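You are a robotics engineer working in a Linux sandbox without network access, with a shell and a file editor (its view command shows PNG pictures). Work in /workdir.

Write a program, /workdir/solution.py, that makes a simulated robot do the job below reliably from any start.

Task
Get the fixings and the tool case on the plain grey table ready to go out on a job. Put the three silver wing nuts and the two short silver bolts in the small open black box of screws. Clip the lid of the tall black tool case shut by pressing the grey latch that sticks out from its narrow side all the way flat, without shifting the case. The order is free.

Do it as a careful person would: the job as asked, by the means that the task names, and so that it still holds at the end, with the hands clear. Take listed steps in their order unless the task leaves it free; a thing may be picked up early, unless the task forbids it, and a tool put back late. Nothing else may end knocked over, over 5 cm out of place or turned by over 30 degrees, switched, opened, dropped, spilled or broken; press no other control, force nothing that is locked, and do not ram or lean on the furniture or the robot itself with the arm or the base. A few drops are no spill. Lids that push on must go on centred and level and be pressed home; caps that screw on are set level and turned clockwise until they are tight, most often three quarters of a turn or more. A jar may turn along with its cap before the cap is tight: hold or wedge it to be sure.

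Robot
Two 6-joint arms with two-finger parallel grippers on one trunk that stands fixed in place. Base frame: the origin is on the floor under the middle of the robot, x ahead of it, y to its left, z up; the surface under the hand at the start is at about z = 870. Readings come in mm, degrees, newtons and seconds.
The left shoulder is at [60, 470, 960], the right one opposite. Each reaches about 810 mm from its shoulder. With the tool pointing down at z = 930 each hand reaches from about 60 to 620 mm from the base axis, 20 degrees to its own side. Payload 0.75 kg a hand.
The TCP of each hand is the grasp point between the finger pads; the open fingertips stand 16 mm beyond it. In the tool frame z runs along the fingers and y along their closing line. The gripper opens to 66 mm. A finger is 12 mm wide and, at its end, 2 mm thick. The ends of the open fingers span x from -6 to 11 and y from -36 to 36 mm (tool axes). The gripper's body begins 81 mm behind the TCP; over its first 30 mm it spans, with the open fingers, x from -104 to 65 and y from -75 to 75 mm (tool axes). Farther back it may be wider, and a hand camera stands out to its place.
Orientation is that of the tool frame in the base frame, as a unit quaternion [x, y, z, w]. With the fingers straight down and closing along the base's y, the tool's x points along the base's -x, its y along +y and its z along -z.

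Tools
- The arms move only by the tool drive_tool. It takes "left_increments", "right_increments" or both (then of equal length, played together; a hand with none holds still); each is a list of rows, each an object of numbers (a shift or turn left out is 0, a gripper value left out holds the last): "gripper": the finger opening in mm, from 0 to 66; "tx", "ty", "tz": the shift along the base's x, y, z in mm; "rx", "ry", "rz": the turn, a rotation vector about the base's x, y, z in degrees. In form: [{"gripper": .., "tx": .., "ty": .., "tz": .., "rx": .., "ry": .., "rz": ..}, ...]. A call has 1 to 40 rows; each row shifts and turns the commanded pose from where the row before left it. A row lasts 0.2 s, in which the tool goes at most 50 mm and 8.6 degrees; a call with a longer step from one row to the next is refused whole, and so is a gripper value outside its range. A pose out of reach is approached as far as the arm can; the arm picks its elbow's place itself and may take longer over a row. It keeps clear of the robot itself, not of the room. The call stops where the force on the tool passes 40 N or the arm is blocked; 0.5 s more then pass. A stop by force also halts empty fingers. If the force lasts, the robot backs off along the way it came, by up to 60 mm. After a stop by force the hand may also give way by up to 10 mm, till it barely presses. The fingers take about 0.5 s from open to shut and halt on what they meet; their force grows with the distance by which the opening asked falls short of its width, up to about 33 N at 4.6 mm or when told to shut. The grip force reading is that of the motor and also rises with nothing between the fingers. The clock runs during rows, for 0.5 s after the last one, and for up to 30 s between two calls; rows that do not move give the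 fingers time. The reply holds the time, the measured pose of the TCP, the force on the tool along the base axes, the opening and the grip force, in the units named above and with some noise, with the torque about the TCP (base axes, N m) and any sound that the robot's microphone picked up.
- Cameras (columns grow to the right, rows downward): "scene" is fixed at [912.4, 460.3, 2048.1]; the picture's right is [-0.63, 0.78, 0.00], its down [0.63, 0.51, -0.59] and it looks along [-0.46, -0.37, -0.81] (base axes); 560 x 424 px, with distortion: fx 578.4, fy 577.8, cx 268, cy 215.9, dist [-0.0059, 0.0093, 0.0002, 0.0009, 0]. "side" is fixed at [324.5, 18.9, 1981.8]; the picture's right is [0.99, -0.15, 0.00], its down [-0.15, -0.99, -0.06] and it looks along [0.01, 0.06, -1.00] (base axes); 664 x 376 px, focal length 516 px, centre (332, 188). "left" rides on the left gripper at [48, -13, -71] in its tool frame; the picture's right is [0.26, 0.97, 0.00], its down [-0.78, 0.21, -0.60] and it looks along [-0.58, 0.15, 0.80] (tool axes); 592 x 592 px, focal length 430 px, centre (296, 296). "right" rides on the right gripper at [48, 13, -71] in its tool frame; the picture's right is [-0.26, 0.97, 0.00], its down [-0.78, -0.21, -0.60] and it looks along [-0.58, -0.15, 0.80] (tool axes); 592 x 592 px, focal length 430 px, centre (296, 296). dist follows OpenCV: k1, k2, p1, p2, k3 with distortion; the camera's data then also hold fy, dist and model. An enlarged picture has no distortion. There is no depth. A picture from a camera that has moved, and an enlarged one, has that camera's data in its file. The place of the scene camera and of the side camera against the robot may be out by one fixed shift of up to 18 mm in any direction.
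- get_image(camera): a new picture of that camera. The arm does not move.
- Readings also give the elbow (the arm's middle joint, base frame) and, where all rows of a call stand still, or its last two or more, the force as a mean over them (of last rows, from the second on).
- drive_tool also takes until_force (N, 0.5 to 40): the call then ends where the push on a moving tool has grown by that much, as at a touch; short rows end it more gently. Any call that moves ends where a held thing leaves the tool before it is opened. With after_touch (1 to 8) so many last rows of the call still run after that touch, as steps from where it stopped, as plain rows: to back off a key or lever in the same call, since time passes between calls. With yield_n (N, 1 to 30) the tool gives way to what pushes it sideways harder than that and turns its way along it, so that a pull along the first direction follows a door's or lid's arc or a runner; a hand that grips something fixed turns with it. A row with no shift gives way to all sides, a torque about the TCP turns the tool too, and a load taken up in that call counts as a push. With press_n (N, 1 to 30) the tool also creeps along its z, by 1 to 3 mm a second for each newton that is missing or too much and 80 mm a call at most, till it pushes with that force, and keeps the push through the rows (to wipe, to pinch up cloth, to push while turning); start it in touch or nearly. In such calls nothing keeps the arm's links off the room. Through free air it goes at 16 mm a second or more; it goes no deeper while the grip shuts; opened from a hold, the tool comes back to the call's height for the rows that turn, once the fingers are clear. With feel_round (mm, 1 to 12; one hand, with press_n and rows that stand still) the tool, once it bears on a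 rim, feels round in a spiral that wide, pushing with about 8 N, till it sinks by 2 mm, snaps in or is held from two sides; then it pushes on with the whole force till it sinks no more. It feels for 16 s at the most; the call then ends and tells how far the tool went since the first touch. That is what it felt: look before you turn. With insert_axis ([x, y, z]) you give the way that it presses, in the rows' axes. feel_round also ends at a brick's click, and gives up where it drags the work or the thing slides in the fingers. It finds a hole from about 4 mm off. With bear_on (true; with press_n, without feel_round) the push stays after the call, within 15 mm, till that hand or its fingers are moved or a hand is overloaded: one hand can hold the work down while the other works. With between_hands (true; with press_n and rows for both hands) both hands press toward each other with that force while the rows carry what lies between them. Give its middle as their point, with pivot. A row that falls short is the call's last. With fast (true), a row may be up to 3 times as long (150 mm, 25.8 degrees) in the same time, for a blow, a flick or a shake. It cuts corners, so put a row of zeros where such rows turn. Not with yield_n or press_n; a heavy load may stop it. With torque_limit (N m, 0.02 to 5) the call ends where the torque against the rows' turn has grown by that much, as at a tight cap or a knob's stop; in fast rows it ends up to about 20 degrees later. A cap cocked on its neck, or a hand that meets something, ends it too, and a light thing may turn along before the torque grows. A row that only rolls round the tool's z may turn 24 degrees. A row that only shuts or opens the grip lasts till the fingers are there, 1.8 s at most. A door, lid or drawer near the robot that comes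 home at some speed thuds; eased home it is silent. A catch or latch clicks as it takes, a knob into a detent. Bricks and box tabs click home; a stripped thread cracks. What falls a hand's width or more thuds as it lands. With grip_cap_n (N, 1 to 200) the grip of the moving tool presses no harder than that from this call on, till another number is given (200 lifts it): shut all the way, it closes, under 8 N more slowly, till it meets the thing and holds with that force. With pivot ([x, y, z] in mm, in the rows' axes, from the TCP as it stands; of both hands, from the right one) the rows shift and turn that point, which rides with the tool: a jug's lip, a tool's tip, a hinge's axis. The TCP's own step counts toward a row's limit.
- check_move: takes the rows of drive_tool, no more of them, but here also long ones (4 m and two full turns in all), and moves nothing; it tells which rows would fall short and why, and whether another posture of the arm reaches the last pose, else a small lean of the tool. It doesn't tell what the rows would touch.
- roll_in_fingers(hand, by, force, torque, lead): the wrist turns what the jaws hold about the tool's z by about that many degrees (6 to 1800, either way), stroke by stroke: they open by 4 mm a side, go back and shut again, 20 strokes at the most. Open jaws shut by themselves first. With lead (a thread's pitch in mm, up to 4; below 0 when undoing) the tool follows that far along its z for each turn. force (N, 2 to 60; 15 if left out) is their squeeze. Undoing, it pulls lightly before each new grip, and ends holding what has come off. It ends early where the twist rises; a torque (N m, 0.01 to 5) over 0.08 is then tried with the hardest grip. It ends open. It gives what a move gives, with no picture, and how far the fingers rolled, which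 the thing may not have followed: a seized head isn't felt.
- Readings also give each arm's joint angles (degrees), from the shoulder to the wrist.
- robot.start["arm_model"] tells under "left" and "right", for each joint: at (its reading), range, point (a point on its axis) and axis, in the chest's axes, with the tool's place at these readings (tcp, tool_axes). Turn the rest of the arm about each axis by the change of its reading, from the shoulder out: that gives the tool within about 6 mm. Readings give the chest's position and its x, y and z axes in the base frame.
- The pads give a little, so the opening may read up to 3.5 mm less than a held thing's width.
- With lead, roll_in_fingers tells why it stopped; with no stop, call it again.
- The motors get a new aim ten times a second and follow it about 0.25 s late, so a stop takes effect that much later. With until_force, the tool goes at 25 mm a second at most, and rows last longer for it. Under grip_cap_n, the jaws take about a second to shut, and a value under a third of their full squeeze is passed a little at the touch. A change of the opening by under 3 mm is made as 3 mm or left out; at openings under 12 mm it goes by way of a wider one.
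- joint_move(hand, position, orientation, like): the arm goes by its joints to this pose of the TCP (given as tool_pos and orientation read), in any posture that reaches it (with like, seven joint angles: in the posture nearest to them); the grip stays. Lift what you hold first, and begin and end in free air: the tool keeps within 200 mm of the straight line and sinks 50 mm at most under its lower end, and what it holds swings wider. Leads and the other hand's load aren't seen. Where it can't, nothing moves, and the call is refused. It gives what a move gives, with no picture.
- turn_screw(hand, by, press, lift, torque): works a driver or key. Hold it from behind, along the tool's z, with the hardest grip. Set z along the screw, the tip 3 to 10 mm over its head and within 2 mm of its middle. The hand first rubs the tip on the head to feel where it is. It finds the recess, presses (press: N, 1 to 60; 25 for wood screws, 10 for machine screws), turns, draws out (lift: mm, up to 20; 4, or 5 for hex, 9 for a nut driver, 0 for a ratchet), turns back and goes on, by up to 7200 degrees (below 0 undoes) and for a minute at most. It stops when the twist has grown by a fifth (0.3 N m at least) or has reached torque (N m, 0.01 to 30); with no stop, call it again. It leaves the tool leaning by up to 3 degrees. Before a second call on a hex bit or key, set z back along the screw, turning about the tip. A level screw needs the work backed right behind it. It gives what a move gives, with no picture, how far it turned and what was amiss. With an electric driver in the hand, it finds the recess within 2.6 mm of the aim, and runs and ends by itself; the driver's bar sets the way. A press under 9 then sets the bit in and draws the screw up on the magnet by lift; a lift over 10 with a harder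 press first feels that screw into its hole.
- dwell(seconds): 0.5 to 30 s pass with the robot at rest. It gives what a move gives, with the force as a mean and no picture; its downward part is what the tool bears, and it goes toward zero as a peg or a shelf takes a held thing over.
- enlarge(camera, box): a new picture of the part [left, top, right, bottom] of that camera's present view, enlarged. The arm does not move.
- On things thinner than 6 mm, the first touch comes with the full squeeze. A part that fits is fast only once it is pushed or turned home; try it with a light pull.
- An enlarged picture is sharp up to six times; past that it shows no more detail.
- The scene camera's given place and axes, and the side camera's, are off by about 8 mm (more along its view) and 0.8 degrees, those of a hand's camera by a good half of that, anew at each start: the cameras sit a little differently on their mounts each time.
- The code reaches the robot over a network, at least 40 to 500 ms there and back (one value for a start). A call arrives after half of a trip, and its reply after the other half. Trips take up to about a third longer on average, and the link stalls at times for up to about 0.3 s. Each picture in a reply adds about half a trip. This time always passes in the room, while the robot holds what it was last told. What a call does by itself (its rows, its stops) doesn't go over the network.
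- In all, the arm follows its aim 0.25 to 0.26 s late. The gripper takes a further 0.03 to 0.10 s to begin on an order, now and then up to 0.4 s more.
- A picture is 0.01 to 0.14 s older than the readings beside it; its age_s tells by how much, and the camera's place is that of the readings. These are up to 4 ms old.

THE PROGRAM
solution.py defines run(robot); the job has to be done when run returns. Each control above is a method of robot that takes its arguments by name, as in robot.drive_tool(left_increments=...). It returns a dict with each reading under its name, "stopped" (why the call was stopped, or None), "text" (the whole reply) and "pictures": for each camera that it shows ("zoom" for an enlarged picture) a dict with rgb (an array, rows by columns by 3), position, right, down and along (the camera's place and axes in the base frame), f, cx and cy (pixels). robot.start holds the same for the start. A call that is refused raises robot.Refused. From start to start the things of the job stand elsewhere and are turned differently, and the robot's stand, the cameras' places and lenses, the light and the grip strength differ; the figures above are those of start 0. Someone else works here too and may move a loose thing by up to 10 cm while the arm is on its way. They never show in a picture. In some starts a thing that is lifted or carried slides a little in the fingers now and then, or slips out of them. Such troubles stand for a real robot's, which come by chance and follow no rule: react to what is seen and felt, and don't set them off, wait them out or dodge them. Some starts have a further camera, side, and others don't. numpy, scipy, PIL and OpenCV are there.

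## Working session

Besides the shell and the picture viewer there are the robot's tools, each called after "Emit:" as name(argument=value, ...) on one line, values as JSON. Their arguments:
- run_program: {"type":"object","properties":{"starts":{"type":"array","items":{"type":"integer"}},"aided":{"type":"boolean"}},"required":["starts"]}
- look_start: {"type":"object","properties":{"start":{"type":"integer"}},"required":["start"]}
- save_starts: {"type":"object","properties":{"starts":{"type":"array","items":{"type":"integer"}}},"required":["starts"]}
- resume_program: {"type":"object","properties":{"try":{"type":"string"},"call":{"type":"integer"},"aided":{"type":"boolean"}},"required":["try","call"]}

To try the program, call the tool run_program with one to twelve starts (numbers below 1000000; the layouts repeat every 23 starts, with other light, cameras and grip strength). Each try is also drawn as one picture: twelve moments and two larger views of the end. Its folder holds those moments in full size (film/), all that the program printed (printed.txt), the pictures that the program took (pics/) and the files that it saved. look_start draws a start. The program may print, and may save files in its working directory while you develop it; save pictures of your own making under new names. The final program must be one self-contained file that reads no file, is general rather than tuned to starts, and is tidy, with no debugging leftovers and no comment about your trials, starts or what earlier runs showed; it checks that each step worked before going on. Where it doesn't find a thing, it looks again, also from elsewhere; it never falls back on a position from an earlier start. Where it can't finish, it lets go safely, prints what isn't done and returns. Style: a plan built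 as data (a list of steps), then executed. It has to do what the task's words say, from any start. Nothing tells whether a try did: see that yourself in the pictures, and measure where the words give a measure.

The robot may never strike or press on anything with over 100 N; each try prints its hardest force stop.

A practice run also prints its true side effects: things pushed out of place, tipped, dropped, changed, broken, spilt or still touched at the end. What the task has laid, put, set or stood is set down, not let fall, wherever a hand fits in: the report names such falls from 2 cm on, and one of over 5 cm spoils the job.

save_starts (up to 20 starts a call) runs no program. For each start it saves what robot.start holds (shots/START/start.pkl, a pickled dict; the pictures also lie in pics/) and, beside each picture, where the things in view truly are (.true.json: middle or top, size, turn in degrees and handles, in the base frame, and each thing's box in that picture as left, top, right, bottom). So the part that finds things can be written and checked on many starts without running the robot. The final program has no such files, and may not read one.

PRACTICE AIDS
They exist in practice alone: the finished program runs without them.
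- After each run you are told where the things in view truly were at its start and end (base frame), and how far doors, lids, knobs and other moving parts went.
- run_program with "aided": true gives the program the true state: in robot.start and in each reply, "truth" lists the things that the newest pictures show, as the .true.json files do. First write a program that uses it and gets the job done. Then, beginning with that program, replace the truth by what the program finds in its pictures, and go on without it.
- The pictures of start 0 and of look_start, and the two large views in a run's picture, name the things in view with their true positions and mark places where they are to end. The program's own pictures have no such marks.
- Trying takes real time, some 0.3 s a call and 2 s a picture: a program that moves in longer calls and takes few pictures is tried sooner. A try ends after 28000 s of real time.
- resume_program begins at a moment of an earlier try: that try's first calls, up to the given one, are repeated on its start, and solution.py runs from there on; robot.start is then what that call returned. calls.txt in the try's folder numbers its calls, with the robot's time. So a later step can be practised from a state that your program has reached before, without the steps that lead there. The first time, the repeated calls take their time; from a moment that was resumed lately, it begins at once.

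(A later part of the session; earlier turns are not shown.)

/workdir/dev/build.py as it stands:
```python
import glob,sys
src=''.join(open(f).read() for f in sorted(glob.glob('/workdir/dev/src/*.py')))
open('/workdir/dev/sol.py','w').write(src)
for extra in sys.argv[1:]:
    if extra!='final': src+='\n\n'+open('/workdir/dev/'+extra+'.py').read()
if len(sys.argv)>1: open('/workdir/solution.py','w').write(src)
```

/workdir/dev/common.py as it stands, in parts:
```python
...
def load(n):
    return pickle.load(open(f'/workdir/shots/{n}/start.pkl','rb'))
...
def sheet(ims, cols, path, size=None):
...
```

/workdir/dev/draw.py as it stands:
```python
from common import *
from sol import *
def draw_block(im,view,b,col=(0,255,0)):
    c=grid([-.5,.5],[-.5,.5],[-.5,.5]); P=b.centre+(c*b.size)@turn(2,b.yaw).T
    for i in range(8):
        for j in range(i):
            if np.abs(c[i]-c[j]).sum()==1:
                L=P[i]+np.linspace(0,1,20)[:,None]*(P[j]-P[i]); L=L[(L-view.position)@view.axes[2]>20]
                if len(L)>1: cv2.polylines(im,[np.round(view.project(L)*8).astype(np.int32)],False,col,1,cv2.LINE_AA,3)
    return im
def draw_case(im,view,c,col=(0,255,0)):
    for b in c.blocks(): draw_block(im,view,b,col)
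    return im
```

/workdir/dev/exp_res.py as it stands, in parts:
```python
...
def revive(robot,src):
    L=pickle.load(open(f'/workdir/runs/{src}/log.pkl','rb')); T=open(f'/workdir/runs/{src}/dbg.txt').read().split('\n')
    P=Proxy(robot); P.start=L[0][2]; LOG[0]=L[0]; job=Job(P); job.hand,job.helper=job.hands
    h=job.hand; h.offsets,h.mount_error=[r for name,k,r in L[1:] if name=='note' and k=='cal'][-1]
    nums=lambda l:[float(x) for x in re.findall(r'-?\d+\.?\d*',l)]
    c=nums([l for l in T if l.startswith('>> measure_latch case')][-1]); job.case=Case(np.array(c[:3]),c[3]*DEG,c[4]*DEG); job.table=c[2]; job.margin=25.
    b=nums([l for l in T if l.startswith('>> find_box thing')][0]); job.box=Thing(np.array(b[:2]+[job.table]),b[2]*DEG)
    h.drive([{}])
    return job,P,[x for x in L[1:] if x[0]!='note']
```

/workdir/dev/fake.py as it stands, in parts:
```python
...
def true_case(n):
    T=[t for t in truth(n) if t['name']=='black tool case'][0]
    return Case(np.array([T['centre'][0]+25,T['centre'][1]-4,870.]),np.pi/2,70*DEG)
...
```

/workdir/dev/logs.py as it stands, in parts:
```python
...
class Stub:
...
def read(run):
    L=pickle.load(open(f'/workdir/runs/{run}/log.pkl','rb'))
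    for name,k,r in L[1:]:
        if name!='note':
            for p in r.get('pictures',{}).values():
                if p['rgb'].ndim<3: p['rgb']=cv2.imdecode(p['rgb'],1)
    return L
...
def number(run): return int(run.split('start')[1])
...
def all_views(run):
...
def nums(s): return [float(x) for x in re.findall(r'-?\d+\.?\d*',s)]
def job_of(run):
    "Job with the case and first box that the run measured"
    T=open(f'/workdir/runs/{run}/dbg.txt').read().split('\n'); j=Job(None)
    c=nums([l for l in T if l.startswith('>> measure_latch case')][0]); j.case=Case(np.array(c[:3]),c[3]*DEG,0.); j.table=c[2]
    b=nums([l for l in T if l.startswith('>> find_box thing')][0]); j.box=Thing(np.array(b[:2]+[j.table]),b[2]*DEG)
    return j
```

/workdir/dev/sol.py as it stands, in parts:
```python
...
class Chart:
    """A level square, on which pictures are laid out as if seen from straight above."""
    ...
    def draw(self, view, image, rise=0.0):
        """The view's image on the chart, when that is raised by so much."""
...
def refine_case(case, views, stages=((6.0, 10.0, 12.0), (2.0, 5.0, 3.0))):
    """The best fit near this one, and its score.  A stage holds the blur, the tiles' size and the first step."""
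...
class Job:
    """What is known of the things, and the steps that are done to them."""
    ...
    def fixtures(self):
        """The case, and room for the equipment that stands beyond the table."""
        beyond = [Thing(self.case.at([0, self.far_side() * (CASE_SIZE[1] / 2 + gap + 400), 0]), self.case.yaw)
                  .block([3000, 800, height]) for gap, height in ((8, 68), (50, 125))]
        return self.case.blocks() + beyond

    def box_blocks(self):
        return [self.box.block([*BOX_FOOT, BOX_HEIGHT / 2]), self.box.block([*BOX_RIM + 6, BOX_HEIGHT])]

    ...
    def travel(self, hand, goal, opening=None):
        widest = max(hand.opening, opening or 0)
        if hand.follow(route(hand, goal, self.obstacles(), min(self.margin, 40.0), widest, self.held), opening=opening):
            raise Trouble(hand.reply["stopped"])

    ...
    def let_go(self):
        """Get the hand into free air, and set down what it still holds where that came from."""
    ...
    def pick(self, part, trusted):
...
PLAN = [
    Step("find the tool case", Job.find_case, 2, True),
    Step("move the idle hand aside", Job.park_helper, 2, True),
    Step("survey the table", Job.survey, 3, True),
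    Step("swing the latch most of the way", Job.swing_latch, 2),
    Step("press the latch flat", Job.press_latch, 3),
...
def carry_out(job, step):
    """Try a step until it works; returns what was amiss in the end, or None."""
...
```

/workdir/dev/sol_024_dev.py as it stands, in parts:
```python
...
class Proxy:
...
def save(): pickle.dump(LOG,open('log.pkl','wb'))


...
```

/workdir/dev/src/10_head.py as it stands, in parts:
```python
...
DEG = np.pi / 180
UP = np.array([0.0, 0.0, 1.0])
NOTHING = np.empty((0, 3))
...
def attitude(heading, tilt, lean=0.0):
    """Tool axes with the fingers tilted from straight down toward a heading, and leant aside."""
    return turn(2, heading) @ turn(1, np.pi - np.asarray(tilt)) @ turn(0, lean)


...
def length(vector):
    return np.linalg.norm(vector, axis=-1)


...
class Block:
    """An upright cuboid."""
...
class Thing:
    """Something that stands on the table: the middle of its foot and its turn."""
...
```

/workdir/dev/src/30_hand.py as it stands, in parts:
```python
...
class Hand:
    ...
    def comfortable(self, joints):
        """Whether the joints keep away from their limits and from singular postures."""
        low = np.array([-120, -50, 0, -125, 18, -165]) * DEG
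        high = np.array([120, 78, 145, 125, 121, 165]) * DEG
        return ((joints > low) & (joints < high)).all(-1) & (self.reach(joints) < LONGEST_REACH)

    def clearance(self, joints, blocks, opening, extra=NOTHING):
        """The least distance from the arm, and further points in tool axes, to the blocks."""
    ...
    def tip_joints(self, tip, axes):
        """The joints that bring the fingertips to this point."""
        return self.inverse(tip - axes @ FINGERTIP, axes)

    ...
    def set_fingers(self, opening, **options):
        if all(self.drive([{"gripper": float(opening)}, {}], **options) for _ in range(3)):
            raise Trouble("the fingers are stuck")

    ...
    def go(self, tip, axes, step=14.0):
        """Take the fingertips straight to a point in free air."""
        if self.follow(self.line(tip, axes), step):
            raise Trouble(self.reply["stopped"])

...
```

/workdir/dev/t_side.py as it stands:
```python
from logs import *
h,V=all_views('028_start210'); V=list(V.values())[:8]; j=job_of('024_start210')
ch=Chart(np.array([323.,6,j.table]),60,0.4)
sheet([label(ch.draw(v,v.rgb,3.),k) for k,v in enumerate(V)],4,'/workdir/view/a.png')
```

View /workdir/view/a.png

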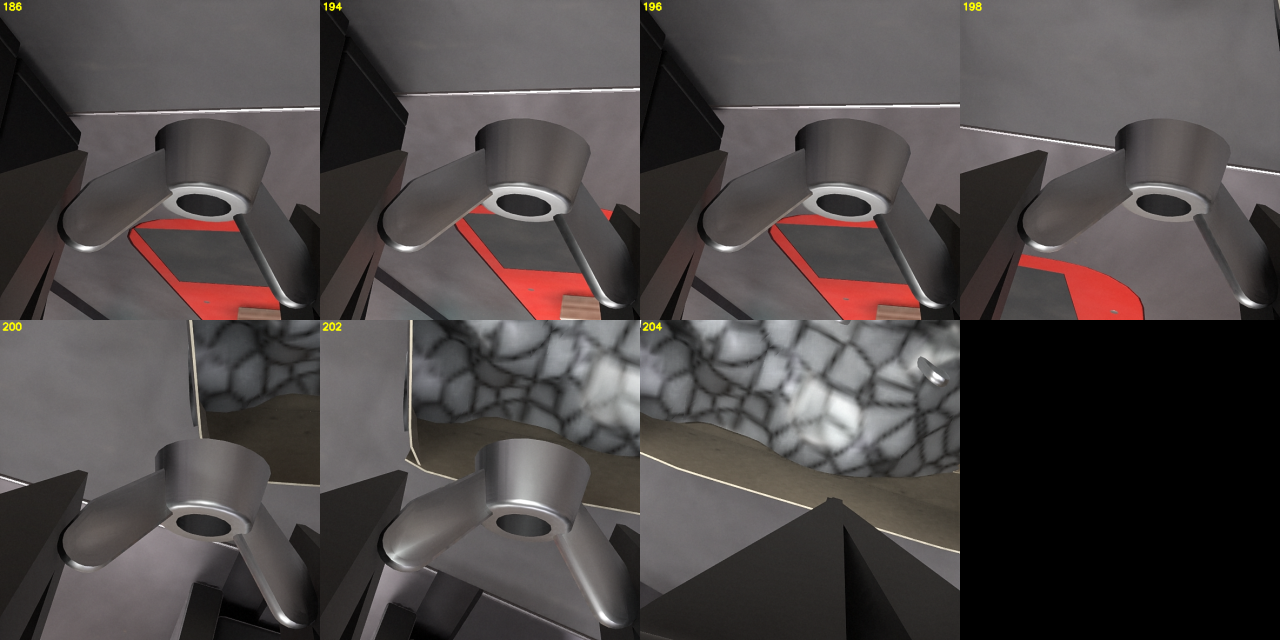

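```bash
cd /workdir/dev; sed -i 's/j=Job(None)/j=Job(Stub(load(0)))/' logs.py; python3 t_side.py && echo ok
```

```text
ok
```

View /workdir/view/a.png

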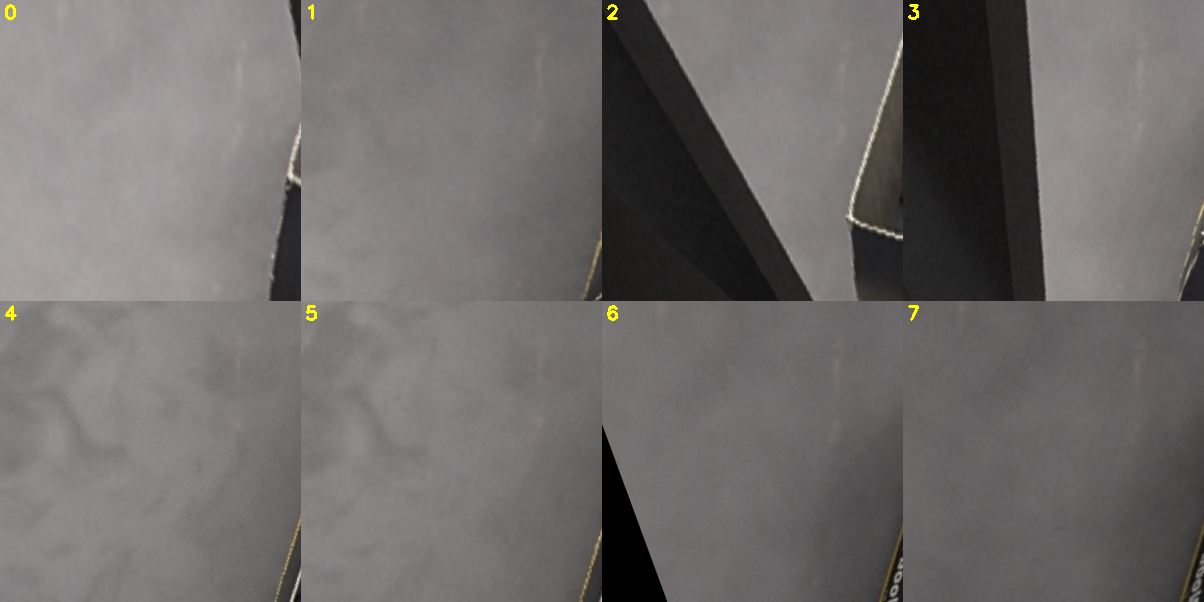

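```bash
cd /workdir/dev; cat > exp_drop.py <<'E'
def run(robot):
    P=Proxy(robot); job=Job(P); rng=np.random.default_rng(int(robot.start['left_tool_pos'][1]*10))
    try:
        for step in PLAN[:3]: carry_out(job,step)
        h=job.hand; parts=job.parts[:5]
        for k in range(5):
            part=job.parts.pop(0)
            try: job.pick(part,True)
            except Trouble as e: print('setup',e); job.let_go(); continue
            tip=part.foot+[0,0,45]; axes=job.grasp.axes
            for trial in range(200):
                a=attitude(rng.uniform(-3,3),rng.uniform(-.4,.4),rng.choice([-1,1])*rng.uniform(.45,.6)); q=h.tip_joints(tip,a); up=h.tip_joints(tip+50*UP,a)
                if h.comfortable(q) and h.comfortable(up) and h.clearance(q,job.fixtures()+job.box_blocks()+[Block(job.table*UP-50*UP,np.array([4000,4000,100.]))],30.)>12 and length(up-h.joints)<1.6: axes=a; break
            job.travel(h,h.tip_joints(tip+50*UP,axes)); h.go(tip,axes); h.set_fingers(h.opening+16); h.go(tip+50*UP,axes); job.held=NOTHING
        job.parts=[]; job.tried=[]
        for step in PLAN[3:]:
            if 'latch' in step.what: continue
            amiss=carry_out(job,step)
            if amiss: print('Not done',step.what,amiss)
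    except Exception: print(traceback.format_exc())
    save()
E
python3 build.py devtail trace exp_drop
```

```text
(no output)
```

Emit:
run_program(starts=[208,212,217,228])

```text
start 208: the program ran to its end; ended at 609 s after 312 calls; force stops 0; side effects: none; picture: runs/029_start208/film.png
truly, at the start (base frame, mm): wing nut middle [278.0, 261.0, 880.0], turned 55.0 degrees; box of wood screws middle [488.0, 158.0, 896.0], turned 36.0 degrees; wing nut middle [421.0, 343.0, 880.0], turned 61.0 degrees; wing nut middle [367.0, 92.0, 880.0], turned 101.0 degrees; short hex bolt middle [347.0, 262.0, 874.0], turned -90.0 degrees; short hex bolt middle [313.0, 142.0, 874.0], turned -90.0 degrees; tool case catch middle [525.0, 5.0, 1070.0], turned to 70.0 degrees (shut 0.0, open 80.0); black tool case middle [445.0, -186.0, 1090.0], turned 90.0 degrees; tool case lid middle [549.0, -191.0, 1072.0], turned to 0.0 degrees (shut 0.0, open 170.0); left magnet knob middle [623.0, -375.0, 921.0], turned to 0.0 degrees (shut 0.0, open 180.0); magnetic board comb middle [628.0, -457.0, 882.0], slid to 0.0 (shut 0.0, open 9.0)
truly, at the end (base frame, mm): wing nut middle [467.0, 142.0, 883.0], turned 123.0 degrees; box of wood screws middle [486.0, 157.0, 896.0], turned 37.0 degrees; wing nut middle [496.0, 174.0, 879.0], turned 151.0 degrees; wing nut middle [487.0, 149.0, 881.0], turned 101.0 degrees; short hex bolt middle [482.0, 158.0, 884.0], turned -119.0 degrees; short hex bolt middle [480.0, 145.0, 877.0], turned 25.0 degrees; tool case catch middle [525.0, 5.0, 1070.0], turned to 70.0 degrees (shut 0.0, open 80.0); black tool case middle [445.0, -186.0, 1090.0], turned 90.0 degrees; tool case lid middle [549.0, -191.0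, 1072.0], turned to 0.0 degrees (shut 0.0, open 170.0)
truly, parts that move: tool case catch turns from 0 (shut) to 80 (open) degrees: 70 at the start, 70 to 70 on the way, 70 at the end; tool case lid turns from 0 (shut) to 170 (open) degrees: 0 at the start, 0 to 0 on the way, 0 at the end; left magnet knob turns from 0 (shut) to 180 (open) degrees: 0 at the start, 0 to 0 on the way, 0 at the end; magnetic board comb slides from 0 (shut) to 9 (open) mm: 0 at the start, 0 to 0 on the way, 0 at the end; middle outfeed drawer slides from 0 (shut) to 220 (open) mm: 0 at the start, 0 to 0 on the way, 0 at the end; right outfeed drawer slides from 0 (shut) to 220 (open) mm: 0 at the start, 0 to 0 on the way, 0 at the end
setup the part is not in the fingers
T: put part 2 of  0 the part is no longer where it was seen
T: put part 3 of  0 the part is no longer where it was seen
T: put part 5 of  0 the part is no longer where it was seen

start 212: the program ran to its end; ended at 493 s after 252 calls; force stops 0; side effects: none; picture: runs/029_start212/film.png
truly, at the start (base frame, mm): wing nut middle [443.0, 356.0, 880.0], turned 105.0 degrees; box of wood screws middle [450.0, 234.0, 896.0], turned -10.0 degrees; wing nut middle [517.0, 352.0, 880.0], turned 55.0 degrees; wing nut middle [521.0, 90.0, 880.0], turned 149.0 degrees; short hex bolt middle [347.0, 262.0, 874.0], turned -90.0 degrees; short hex bolt middle [313.0, 142.0, 874.0], turned -90.0 degrees; tool case catch middle [525.0, 5.0, 1070.0], turned to 70.0 degrees (shut 0.0, open 80.0); black tool case middle [445.0, -186.0, 1090.0], turned 90.0 degrees; tool case lid middle [549.0, -191.0, 1072.0], turned to 0.0 degrees (shut 0.0, open 170.0); left magnet knob middle [623.0, -375.0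, 921.0], turned to 0.0 degrees (shut 0.0, open 180.0); magnetic board comb middle [628.0, -457.0, 882.0], slid to 0.0 (shut 0.0, open 9.0)
truly, at the end (base frame, mm): wing nut middle [461.0, 235.0, 880.0], turned 52.0 degrees; box of wood screws middle [450.0, 234.0, 896.0], turned -10.0 degrees; wing nut middle [428.0, 220.0, 878.0], turned -33.0 degrees; wing nut middle [439.0, 234.0, 884.0], turned -179.0 degrees; short hex bolt middle [461.0, 251.0, 877.0], turned -117.0 degrees; short hex bolt middle [487.0, 227.0, 878.0], turned -36.0 degrees; tool case catch middle [525.0, 5.0, 1070.0], turned to 70.0 degrees (shut 0.0, open 80.0); black tool case middle [445.0, -186.0, 1090.0], turned 90.0 degrees; tool case lid middle [549.0, -191.0, 1072.0], turned to 0.0 degrees (shut 0.0, open 170.0)
truly, parts that move: tool case catch turns from 0 (shut) to 80 (open) degrees: 70 at the start, 70 to 70 on the way, 70 at the end; tool case lid turns from 0 (shut) to 170 (open) degrees: 0 at the start, 0 to 0 on the way, 0 at the end; left magnet knob turns from 0 (shut) to 180 (open) degrees: 0 at the start, 0 to 0 on the way, 0 at the end; magnetic board comb slides from 0 (shut) to 9 (open) mm: 0 at the start, 0 to 0 on the way, 0 at the end; middle outfeed drawer slides from 0 (shut) to 220 (open) mm: 0 at the start, 0 to 0 on the way, 0 at the end; left outfeed drawer slides from 0 (shut) to 220 (open) mm: 0 at the start, 0 to 0 on the way, 0 at the end; right outfeed drawer slides from 0 (shut) to 220 (open) mm: 0 at the start, 0 to 0 on the way, 0 at the end

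start 217: the program ran to its end; ended at 861 s after 373 calls; force stops 0; side effects: none; picture: runs/029_start217/film.png
truly, at the start (base frame, mm): wing nut middle [290.0, 84.0, 880.0], turned 7.0 degrees; box of wood screws middle [443.0, 133.0, 896.0], turned 104.0 degrees; wing nut middle [471.0, 261.0, 880.0], turned -73.0 degrees; wing nut middle [416.0, -62.0, 880.0], turned 81.0 degrees; short hex bolt middle [297.0, 162.0, 874.0], turned -90.0 degrees; short hex bolt middle [263.0, 42.0, 874.0], turned -90.0 degrees; tool case catch middle [475.0, -95.0, 1070.0], turned to 70.0 degrees (shut 0.0, open 80.0); black tool case middle [395.0, -286.0, 1090.0], turned 90.0 degrees; tool case lid middle [499.0, -291.0, 1072.0], turned to 0.0 degrees (shut 0.0, open 170.0); left magnet knob middle [573.0, -475.0, 921.0], turned to 0.0 degrees (shut 0.0, open 180.0); magnetic board comb middle [578.0, -557.0, 882.0], slid to 0.0 (shut 0.0, open 9.0); large magnetic feather board middle [621.0, -501.0, 890.0], turned -39.0 degrees; right magnet knob middle [656.0, -543.0, 921.0], turned to 0.0 degrees (shut 0.0, open 180.0)
truly, at the end (base frame, mm): wing nut middle [443.0, 95.0, 878.0], turned -137.0 degrees; box of wood screws middle [443.0, 133.0, 896.0], turned 104.0 degrees; wing nut middle [498.0, 256.0, 875.0], turned -138.0 degrees; wing nut middle [427.0, 144.0, 881.0], turned 3.0 degrees; short hex bolt middle [444.0, 128.0, 881.0], turned -5.0 degrees; short hex bolt middle [443.0, 111.0, 877.0], turned -66.0 degrees; tool case catch middle [475.0, -95.0, 1070.0], turned to 70.0 degrees (shut 0.0, open 80.0); black tool case middle [395.0, -286.0, 1090.0], turned 90.0 degrees; tool case lid middle [499.0, -291.0, 1072.0],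 turned to 0.0 degrees (shut 0.0, open 170.0); left magnet knob middle [573.0, -475.0, 921.0], turned to 0.0 degrees (shut 0.0, open 180.0); right outfeed drawer middle [314.0, -387.0, 726.0], slid to 0.0 (shut 0.0, open 220.0)
truly, parts that move: tool case catch turns from 0 (shut) to 80 (open) degrees: 70 at the start, 70 to 70 on the way, 70 at the end; tool case lid turns from 0 (shut) to 170 (open) degrees: 0 at the start, 0 to 0 on the way, 0 at the end; left magnet knob turns from 0 (shut) to 180 (open) degrees: 0 at the start, 0 to 0 on the way, 0 at the end; magnetic board comb slides from 0 (shut) to 9 (open) mm: 0 at the start, 0 to 0 on the way, 0 at the end; right magnet knob turns from 0 (shut) to 180 (open) degrees: 0 at the start, 0 to 0 on the way, 0 at the end; middle outfeed drawer slides from 0 (shut) to 220 (open) mm: 0 at the start, 0 to 0 on the way, 0 at the end; right outfeed drawer slides from 0 (shut) to 220 (open) mm: 0 at the start, 0 to 0 on the way, 0 at the end
T: put part 2 of  0 the part is no longer where it was seen
T: put part 3 of  0 the part is no longer where it was seen
T: put part 4 of  0 the part is no longer where it was seen
T: put part 5 of  0 no more wing nuts or bolts were seen on the table
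T: put part 5 of  1 no more wing nuts or bolts were seen on the table
T: put part 5 of  2 no more wing nuts or bolts were seen on the table
T: put part 5 of  3 no more wing nuts or bolts were seen on the table
T: put part 5 of  4 no more wing nuts or bolts were seen on the table
Not done put part 5 of 5 in the box no more wing nuts or bolts were seen on the table

start 228: the program ran to its end; ended at 596 s after 295 calls; force stops 0; side effects: none; picture: runs/029_start228/film.png
truly, at the start (base frame, mm): wing nut middle [431.0, 76.0, 880.0], turned -127.0 degrees; box of wood screws middle [488.0, 200.0, 896.0], turned -2.0 degrees; wing nut middle [408.0, 314.0, 880.0], turned -160.0 degrees; wing nut middle [532.0, 73.0, 880.0], turned -119.0 degrees; short hex bolt middle [347.0, 212.0, 874.0], turned -90.0 degrees; short hex bolt middle [313.0, 92.0, 874.0], turned -90.0 degrees; tool case catch middle [525.0, -45.0, 1070.0], turned to 70.0 degrees (shut 0.0, open 80.0); black tool case middle [445.0, -236.0, 1090.0], turned 90.0 degrees; tool case lid middle [549.0, -241.0, 1072.0], turned to 0.0 degrees (shut 0.0, open 170.0); left magnet knob middle [623.0, -425.0, 921.0], turned to 0.0 degrees (shut 0.0, open 180.0); magnetic board comb middle [628.0, -507.0, 882.0], slid to 0.0 (shut 0.0, open 9.0)
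truly, at the end (base frame, mm): wing nut middle [511.0, 212.0, 882.0], turned -2.0 degrees; box of wood screws middle [488.0, 200.0, 896.0], turned -2.0 degrees; wing nut middle [485.0, 208.0, 883.0], turned -63.0 degrees; wing nut middle [479.0, 190.0, 878.0], turned 13.0 degrees; short hex bolt middle [518.0, 196.0, 878.0], turned -174.0 degrees; tool case catch middle [525.0, -45.0, 1070.0], turned to 70.0 degrees (shut 0.0, open 80.0); black tool case middle [445.0, -236.0, 1090.0], turned 90.0 degrees; tool case lid middle [549.0, -241.0, 1072.0], turned to 0.0 degrees (shut 0.0, open 170.0)
truly, parts that move: tool case catch turns from 0 (shut) to 80 (open) degrees: 70 at the start, 70 to 70 on the way, 70 at the end; tool case lid turns from 0 (shut) to 170 (open) degrees: 0 at the start, 0 to 0 on the way, 0 at the end; left magnet knob turns from 0 (shut) to 180 (open) degrees: 0 at the start, 0 to 0 on the way, 0 at the end; magnetic board comb slides from 0 (shut) to 9 (open) mm: 0 at the start, 0 to 0 on the way, 0 at the end; middle outfeed drawer slides from 0 (shut) to 220 (open) mm: 0 at the start, 0 to 0 on the way, 0 at the end; left outfeed drawer slides from 0 (shut) to 220 (open) mm: 0 at the start, 0 to 0 on the way, 0 at the end; right outfeed drawer slides from 0 (shut) to 220 (open) mm: 0 at the start, 0 to 0 on the way, 0 at the end
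T: put part 4 of  0 the part is no longer where it was seen
T: put part 5 of  0 the part is no longer where it was seen
```

```bash
cd /workdir/dev; for s in 208 212 217 228; do echo $s; sed -n '/STEP put part 1 of 5 in the box 0/,$p' ../runs/029_start$s/dbg.txt | grep -E "(>> find_parts|TROUBLE| 2  \[.*w [0-9.]* [1-3][0-9]\.| 2 \{.grip)" | sed -E 's/B\[ ?(5[5-9][0-9]|[67][0-9][0-9])\.[^]]*\] y[-0-9]* s[0-9.]*,? ?//g; s/.*\] w/   grip w/' | grep -v "w 0.0" | cut -c1-200; done
```

```text
208
>> find_parts [N[295.1 342.1] y50 s0.86, B[307.8 137.7] y115 s0.69, B[340.1 251.7] y67 s0.60, B[333.7  84.2] y118 s0.57, B[395.8 320.7] y166 s0.52, B[547.3 487.6] y105 s0.43, B[229.6 383.8] y160 s0.38
>> find_parts [B[330.7  91.3] y148 s0.64, B[307.  137.6] y122 s0.63]
   grip w 4.9 31.4  
>> find_parts [N[341.1 242.7] y86 s0.43]
== TROUBLE the part is no longer where it was seen
>> find_parts [N[295.1 342.1] y50 s0.88, B[333.3  84. ] y117 s0.59, B[339.9 251.8] y68 s0.59, B[395.6 321.4] y-11 s0.53, B[547.3 488.4] y103 s0.44, B[229.7 383.3] y154 s0.39, B[544.2 240.9] y90 s0.33,
>> find_parts [B[330.7  83.2] y110 s0.50]
   grip w 10.4 30.2  
>> find_parts [B[394.  314.9] y128 s0.50]
== TROUBLE the part is no longer where it was seen
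>> find_parts [N[295.1 342.1] y50 s0.86, B[340.1 251.6] y69 s0.62, B[401.2 312.7] y98 s0.52, B[230.5 383.6] y171 s0.44, B[548.2 490.3] y106 s0.44, B[544.3 240.9] y90 s0.29, B[549.8 116.5] y54 s0.28, B
>> find_parts [B[399.1 316.1] y123 s0.54]
   grip w 10.1 30.9  
>> find_parts [N[295.6 342.6] y50 s0.95, B[250.2 315.3] y60 s0.29]
   grip w 11.6 30.9  
>> find_parts [N[341.1 242.6] y86 s0.43]
== TROUBLE the part is no longer where it was seen
>> find_parts [B[340.  251.7] y68 s0.62, B[548.2 493.8] y103 s0.48, B[230.6 385.8] y150 s0.42, B[544.3 239.9] y89 s0.31, B[544.7 227.1] y93 s0.27]
>> find_parts [N[341.  242.7] y86 s0.43]
   grip w 4.9 31.3  
>> find_parts [B[230.5 384. ] y157 s0.41, B[547.9 487.7] y109 s0.35, B[544.4 240.9] y89 s0.32, B[229.8 412.7] y14 s0.32, B[545.9 433.3] y95 s0.30, B[544.4 226.4] y91 s0.25]
212
>> find_parts [N[446.2 354.8] y86 s0.81, N[515.2  87.8] y30 s0.72, N[246.2 413.8] y108 s0.44, B[317.3 143. ] y170 s0.67, B[346.7 252. ] y87 s0.61, B[544.6 492.9] y91 s0.52, B[521.9 328.6] y66 s0.43, B
>> find_parts [B[314.7 143.4] y170 s0.60]
   grip w 4.9 29.2  
>> find_parts [B[346.2 252.1] y86 s0.59]
   grip w 4.9 29.1  
>> find_parts [B[530.3 336.5] y20 s0.29, B[520.9 328.1] y81 s0.28]
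   grip w 8.7 28.6  
>> find_parts [N[447.2 355.3] y86 s0.91]
   grip w 11.8 29.0  
>> find_parts [N[515.7  86.8] y28 s0.91, ]
   grip w 11.8 29.3  
>> find_parts [B[549.1 500.6] y117 s0.47, ]
217
>> find_parts [N[427.1 -78.7] y30 s0.53, B[263.2  38.6] y71 s0.59, B[302.9 108.4] y149 s0.51, B[288.3 154.1] y26 s0.46, B[498.5  68.7] y75 s0.42, B[492.  246.4] y113 s0.34, B[532.9 102.9] y125 s0.26]
>> find_parts [B[262.1  38.5] y70 s0.65]
   grip w 5.0 24.3  
>> find_parts [B[308.7 109.2] y7 s0.57]
== TROUBLE the part is no longer where it was seen
>> find_parts [N[427.1 -78.7] y30 s0.56, B[288.7 154.6] y28 s0.55, B[302.4 108. ] y146 s0.51, B[492.4 247.8] y112 s0.36, B[530.8 104.9] y121 s0.32, B[496.   70.3] y55 s0.30, B[511.1 378. ] y143 s0.25]
>> find_parts [N[278.2 155.1] y10 s0.45, B[306.3 112.9] y174 s0.66]
   grip w 4.8 24.9  
>> find_parts [B[305.1 112.2] y171 s0.55]
== TROUBLE the part is no longer where it was seen
>> find_parts [N[427.1 -78.7] y30 s0.55, B[301.5 108.1] y139 s0.51, B[498.6  68.5] y75 s0.39, B[492.3 248. ] y112 s0.32, B[500.4  17. ] y78 s0.27, ]
>> find_parts [N[426.6 -78.2] y46 s0.45]
   grip w 7.7 25.2  
>> find_parts [B[308.1 109.3] y8 s0.54]
== TROUBLE the part is no longer where it was seen
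>> find_parts [B[301.4 107.6] y141 s0.50, B[492.2 247.1] y111 s0.36, B[511.8 376.5] y145 s0.25]
>> find_parts [B[305.  112.4] y171 s0.56]
   grip w 10.9 25.1  
>> find_parts [B[491.6 248.6] y107 s0.34, B[503.9 270.7] y112 s0.31, ]
== TROUBLE no more wing nuts or bolts were seen on the table
>> find_parts [B[492.  246.8] y113 s0.36, B[497.2  68.5] y72 s0.29, ]
== TROUBLE no more wing nuts or bolts were seen on the table
>> find_parts [B[530.7 105.8] y121 s0.44, B[492. 247.] y113 s0.35, B[495.5  70.4] y57 s0.32, B[500.5  17. ] y78 s0.25]
== TROUBLE no more wing nuts or bolts were seen on the table
>> find_parts [B[497.4  68.6] y71 s0.34, B[491.9 246.5] y113 s0.32, ]
== TROUBLE no more wing nuts or bolts were seen on the table
>> find_parts [B[492.2 248.4] y108 s0.35, B[497.7  68.8] y70 s0.29, ]
== TROUBLE no more wing nuts or bolts were seen on the table
>> find_parts [B[498.   68.7] y74 s0.40, B[492.3 247. ] y114 s0.34, ]
228
>> find_parts [B[309.3  87.7] y140 s0.67, B[346.9 206.5] y42 s0.63, B[522.   84.1] y135 s0.48, B[437.5 301.3] y139 s0.47, B[448.7  54.2] y37 s0.46, B[239. 345.] y147 s0.35, B[237.7 320.9] y25 s0.28, ]
>> find_parts [B[307.8  88.3] y139 s0.62]
   grip w 4.9 20.7  
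>> find_parts [B[348.2 206.4] y46 s0.61]
   grip w 5.2 20.8  
>> find_parts [B[521.9  83.7] y138 s0.53, B[547.2 122.9] y81 s0.38]
   grip w 10.5 20.9  
>> find_parts [B[436.5 314.8] y56 s0.49]
== TROUBLE the part is no longer where it was seen
>> find_parts [B[448.5  54. ] y38 s0.53, B[437.4 301.1] y137 s0.46, B[239.2 342.5] y149 s0.38, B[237.8 320.5] y31 s0.29, ]
>> find_parts [B[455.   55.7] y169 s0.33]
   grip w 9.4 20.8  
>> find_parts [B[436.9 314.6] y55 s0.48]
== TROUBLE the part is no longer where it was seen
>> find_parts [B[437.8 301.6] y137 s0.47, B[237.5 342.4] y37 s0.38, B[237.6 319.9] y21 s0.27]
>> find_parts [B[436.5 314.5] y57 s0.50]
   grip w 10.5 21.1  
>> find_parts [B[238.2 322.3] y29 s0.31, B[238.2 345.6] y39 s0.28, ]
```

```bash
cd /workdir/dev; cat > fallen.py <<'E'
from logs import *
def stock(run):
    "job and the eight table views taken after the parts were tipped"
    T=open(f'/workdir/runs/{run}/dbg.txt').read().split('\n'); h,V=all_views(run)
    k=[i for i,l in enumerate(T) if l.startswith('== STEP put part 1')][0]
    calls=[int(l.split()[0]) for l in T[k:] if 'get_image' in l][:8]
    from fake import true_case
    j=Job(Stub(load(0))); j.table=870+nums([l for l in T if l.startswith('>> table_rise')][0])[0]
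    b=nums([l for l in T[k:] if l.startswith('>> find_box thing')][0]); j.box=Thing(np.array(b[:2]+[j.table]),b[2]*DEG)
    j.case=true_case(number(run)%23); j.case.foot[2]=j.table
    j.case,_=refine_case(j.case,[V[n] for n in sorted(V)[:10]])
    return j,[V[n] for n in calls],V
if __name__=='__main__':
    ims=[]
    for run,P in (('029_start208',[(333,84),(398,317)]),('029_start212',[(524,330)]),('029_start217',[(427,-78),(303,109),(495,250)]),('029_start228',[(522,84),(437,307),(450,54)])):
        j,W,V=stock(run); pickle.dump((j.case,j.box,j.table,W),open(f'/workdir/runs/{run}/stock.pkl','wb'))
        for p in P:
            ch=Chart(np.array([*p,j.table]),30,0.45); ims+=[ch.draw(v,v.rgb,4.) for v in W]
    sheet(ims,8,'/workdir/view/a.png')
E
python3 fallen.py && echo ok
```

```text
ok
```

View /workdir/view/a.png

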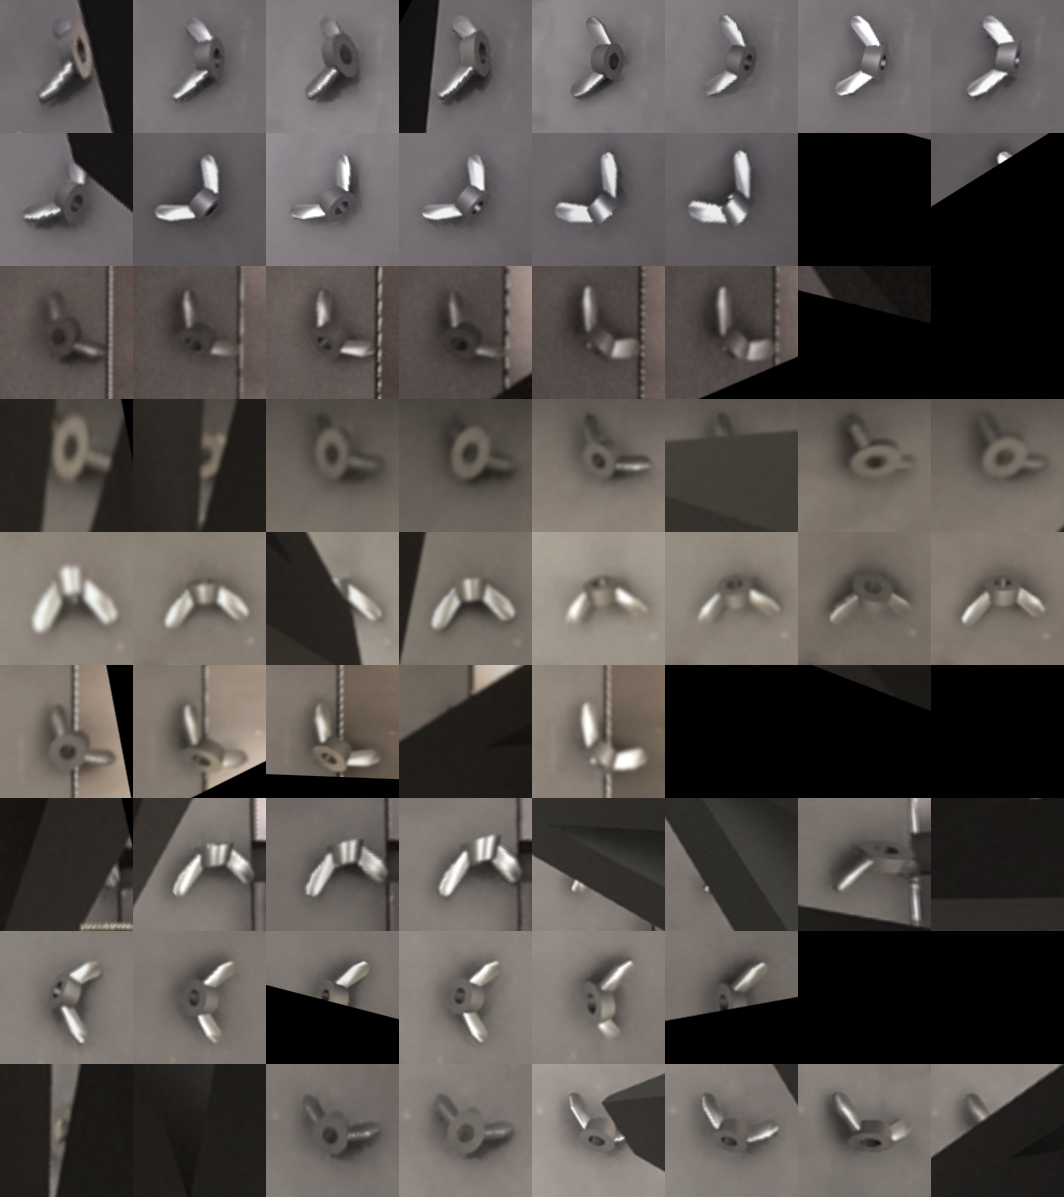

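```bash
cd /workdir/dev; for r in ../runs/024_*; do echo $(basename $r) $(grep ">> measure_latch" $r/dbg.txt | sed 's/>> measure_latch case//'); done; sed -n '/STEP swing/,/STEP put part 1/p' ../runs/024_start203/dbg.txt | cut -c1-170;  sed -n '/STEP swing/,/STEP put part 1/p' ../runs/024_start202/dbg.txt | cut -c1-170
```

```text
024_start103 [ 472.1 -295. 867.1] y89.7 o21.8 [ 469.1 -295.6 867.1] y89.7 o1.0
024_start200 [ 457.3 -250. 872. ] y89.1 o23.4 [ 453.6 -250.7 872. ] y89.1 o0.7
024_start201 [ 482.6 -232.1 871.5] y90.7 o19.4 [ 477.9 -233.7 871.5] y90.7 o-2.9
024_start202 [ 472.9 -234.3 875.5] y91.3 o18.1 [ 469.2 -240.4 875.5] y91.3 o1.3
024_start203 [ 462.5 -245.9 873.2] y90.7 o22.6 [ 458.9 -246.6 873.2] y90.7 o0.3
024_start204 [ 469.2 -194.3 869.7] y89.8 o20.9 [ 467.3 -194.9 869.7] y89.8 o0.4
024_start205 [ 464. -249.5 873.2] y89.4 o24.8 [ 463.2 -249.5 873.2] y89.4 o1.7
024_start206 [ 461.3 -196.9 868.9] y89.6 o22.7 [ 459.7 -197.2 868.9] y89.6 o0.2
024_start207 [ 462.1 -193.5 870.8] y91.1 o19.2 [ 459.8 -195.8 870.8] y91.1 o2.3
024_start210 [ 469.8 -293.8 871.7] y90.5 o18.1 [ 466.3 -297.7 871.7] y90.5 o1.2
024_start223 [ 460.1 -251.9 869.6] y88.9 o22.3 [ 453.8 -254.4 869.6] y88.9 o0.2
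024_start237 [ 460.8 -248.8 872.2] y89.8 o24.6 [ 456.9 -249.2 872.2] y89.8 o1.1
== STEP swing the latch most of the way 0
  24 l t73 11  [527.5, 42.7, 1072.8] F [18.7, -10.5, 0.1] w 0.0 25.6  
  25 l t75 8  [531.1, -3.1, 1075.0] F [-15.6, 11.8, -2.0] w 0.0 26.0  
    go [ 528.9  -19.8 1073.2] err [ 0.9  1.2 -0.5] 
  26 l t81 28  [478.0, -27.4, 1075.3] F [-10.1, 13.3, -1.3] w 0.0 25.3  
  27 l t83 5  [472.9, -32.2, 1077.6] F [-11.9, 13.6, -1.1] w 0.0 24.9  
  28 l t86 10  [466.8, 25.4, 1075.9] F [13.7, -13.5, -0.9] w 0.0 25.4  
    go [ 471.1   12.3 1075.1] err [-5.1 -2.9 -0.6] 
  29 l t89 15  [343.8, 35.3, 1119.0] F [-0.1, 1.6, -9.2] w 65.8 0.0  
  30 get_image {'camera': 'left'}
  31 l t93 14  [469.1, 88.9, 1072.3] F [-19.6, 9.5, -8.0] w 65.8 0.1  
  32 get_image {'camera': 'left'}
>> measure_latch case [ 462.5 -245.9  873.2] y90.7 o22.6
== STEP press the latch flat 0
  33 l t96 9  [522.6, 12.1, 1072.3] F [3.8, -0.9, 5.3] w 0.0 25.5  
  34 l t98 8  [493.4, -20.9, 1073.8] F [13.6, -10.0, -1.6] w 0.0 26.0  
    go [ 492.9  -36.1 1073.2] err [-0.7 -0.4 -1.9] 
  35 l t102 14  [473.4, -48.4, 1079.1] F [-8.7, 15.5, 0.0] w 0.0 25.6  
  36 l t104 6  [468.1, -55.0, 1079.8] F [-11.6, 16.8, -0.8] w 0.0 25.8  
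  37 l t106 10  [497.1, -15.2, 1075.1] F [0.6, -1.8, -7.5] w 0.0 25.5  
    go [ 505.2  -23.8 1076.7] err [-9.6 -7.  -3.9] 
  38 l t110 17  [314.0, -3.0, 1116.8] F [-5.4, 16.9, -9.5] w 66.0 0.0  
  39 get_image {'camera': 'left'}
  40 l t114 16  [468.8, 89.7, 1070.7] F [-9.7, 4.4, -1.2] w 66.0 0.1  
  41 get_image {'camera': 'left'}
>> measure_latch case [ 458.9 -246.6  873.2] y90.7 o0.3
== STEP put part 1 of 5 in the box 0
== STEP swing the latch most of the way 0
  24 l t72 10  [542.5, 55.0, 1078.5] F [21.1, -10.4, 0.5] w 0.0 24.1  
  25 l t75 9  [543.2, 8.0, 1085.7] F [-18.2, 11.8, -3.7] w 0.0 24.4  
    go [ 538.8   -8.5 1075.5] err [0.6 2.4 1.2] 
  26 l t81 29  [493.3, -17.7, 1084.9] F [-13.6, 16.1, -1.9] w 0.0 23.9  
  27 l t83 6  [486.0, -23.3, 1080.2] F [20.4, -12.8, -0.7] w 0.0 24.4  
  28 l t86 9  [476.6, 32.3, 1080.3] F [14.9, -12.2, -0.1] w 0.0 23.8  
    go [ 480.7   22.  1072.4] err [-9.2 -5.3  1.3] 
  29 l t89 15  [345.1, 41.2, 1137.5] F [-0.2, 1.4, -9.7] w 65.9 0.2  
  30 get_image {'camera': 'left'}
  31 l t93 13  [478.6, 99.7, 1092.7] F [-21.1, 9.4, -8.4] w 65.9 0.1  
  32 get_image {'camera': 'left'}
>> measure_latch case [ 472.9 -234.3  875.5] y91.3 o18.1
== STEP press the latch flat 0
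  33 l t96 9  [531.5, 25.9, 1083.0] F [4.8, -0.6, 6.5] w 0.0 24.3  
  34 l t98 7  [506.8, -8.6, 1085.1] F [-14.2, 13.6, -1.5] w 0.0 23.8  
    go [ 501.2  -24.2 1075.5] err [1.5 1.  1.5] 
  35 l t101 14  [484.3, -40.9, 1085.4] F [-11.0, 17.5, -0.7] w 0.0 23.9  
  36 l t103 6  [476.8, -43.6, 1083.9] F [14.3, -8.2, -2.8] w 0.0 24.3  
  37 l t105 5  [475.8, -48.5, 1084.3] F [-3.1, 9.8, 2.8] w 0.0 23.8  
  38 l t107 10  [508.0, -5.8, 1080.2] F [9.8, -9.5, -3.3] w 0.0 23.5  
    go [ 509.5  -16.1 1076.2] err [-5.8 -3.9 -4.6] 
  39 l t111 16  [309.5, 2.6, 1134.5] F [-7.2, 18.2, -12.1] w 65.9 0.0  
  40 get_image {'camera': 'left'}
  41 l t115 16  [476.1, 102.3, 1093.2] F [6.5, -3.3, 7.2] w 65.9 0.0  
  42 get_image {'camera': 'left'}
>> measure_latch case [ 469.2 -240.4  875.5] y91.3 o1.3
== STEP put part 1 of 5 in the box 0
```

```bash
cd /workdir/dev; python3 build.py final; cat > t_unused.py <<'E'
import ast,collections,re
src=open('/workdir/solution.py').read(); T=ast.parse(src)
loads=collections.Counter(n.id for n in ast.walk(T) if isinstance(n,ast.Name) and isinstance(n.ctx,ast.Load))
loads+=collections.Counter(n.attr for n in ast.walk(T) if isinstance(n,ast.Attribute) and isinstance(n.ctx,ast.Load))
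for n in ast.walk(T):
    if isinstance(n,(ast.FunctionDef,ast.ClassDef)) and not loads[n.name] and not n.name.startswith('__'): print('unused def',n.name)
    if isinstance(n,ast.Attribute) and isinstance(n.ctx,ast.Store) and not loads[n.attr]: print('unused attr',n.attr)
    if isinstance(n,ast.alias) and not loads[(n.asname or n.name)]: print('unused import',n.name)
    if isinstance(n,ast.FunctionDef):
        L={m.id for m in ast.walk(n) if isinstance(m,ast.Name) and isinstance(m.ctx,ast.Load)}
        for a in [x.arg for x in n.args.args]+[m.id for m in ast.walk(n) if isinstance(m,ast.Name) and isinstance(m.ctx,ast.Store)]:
            if a not in L and a not in('_','attempt'): print('unused local',n.name,a)
for n in T.body:
    if isinstance(n,ast.Assign):
        for m in ast.walk(n):
            if isinstance(m,ast.Name) and isinstance(m.ctx,ast.Store) and not loads[m.id]: print('unused const',m.id)
print([i+1 for i,l in enumerate(src.split('\n')) if len(l)>120], len(src.split('\n')))
E
python3 t_unused.py; grep -n "print(" /workdir/solution.py
```

```text
unused def run
unused local rows_between ends_axes
[] 1338
1334:            print(f"Not done: {step.what} ({amiss}).")
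1336:                print("Not begun:", "; ".join(later.what for later in PLAN[number + 1:]))
```

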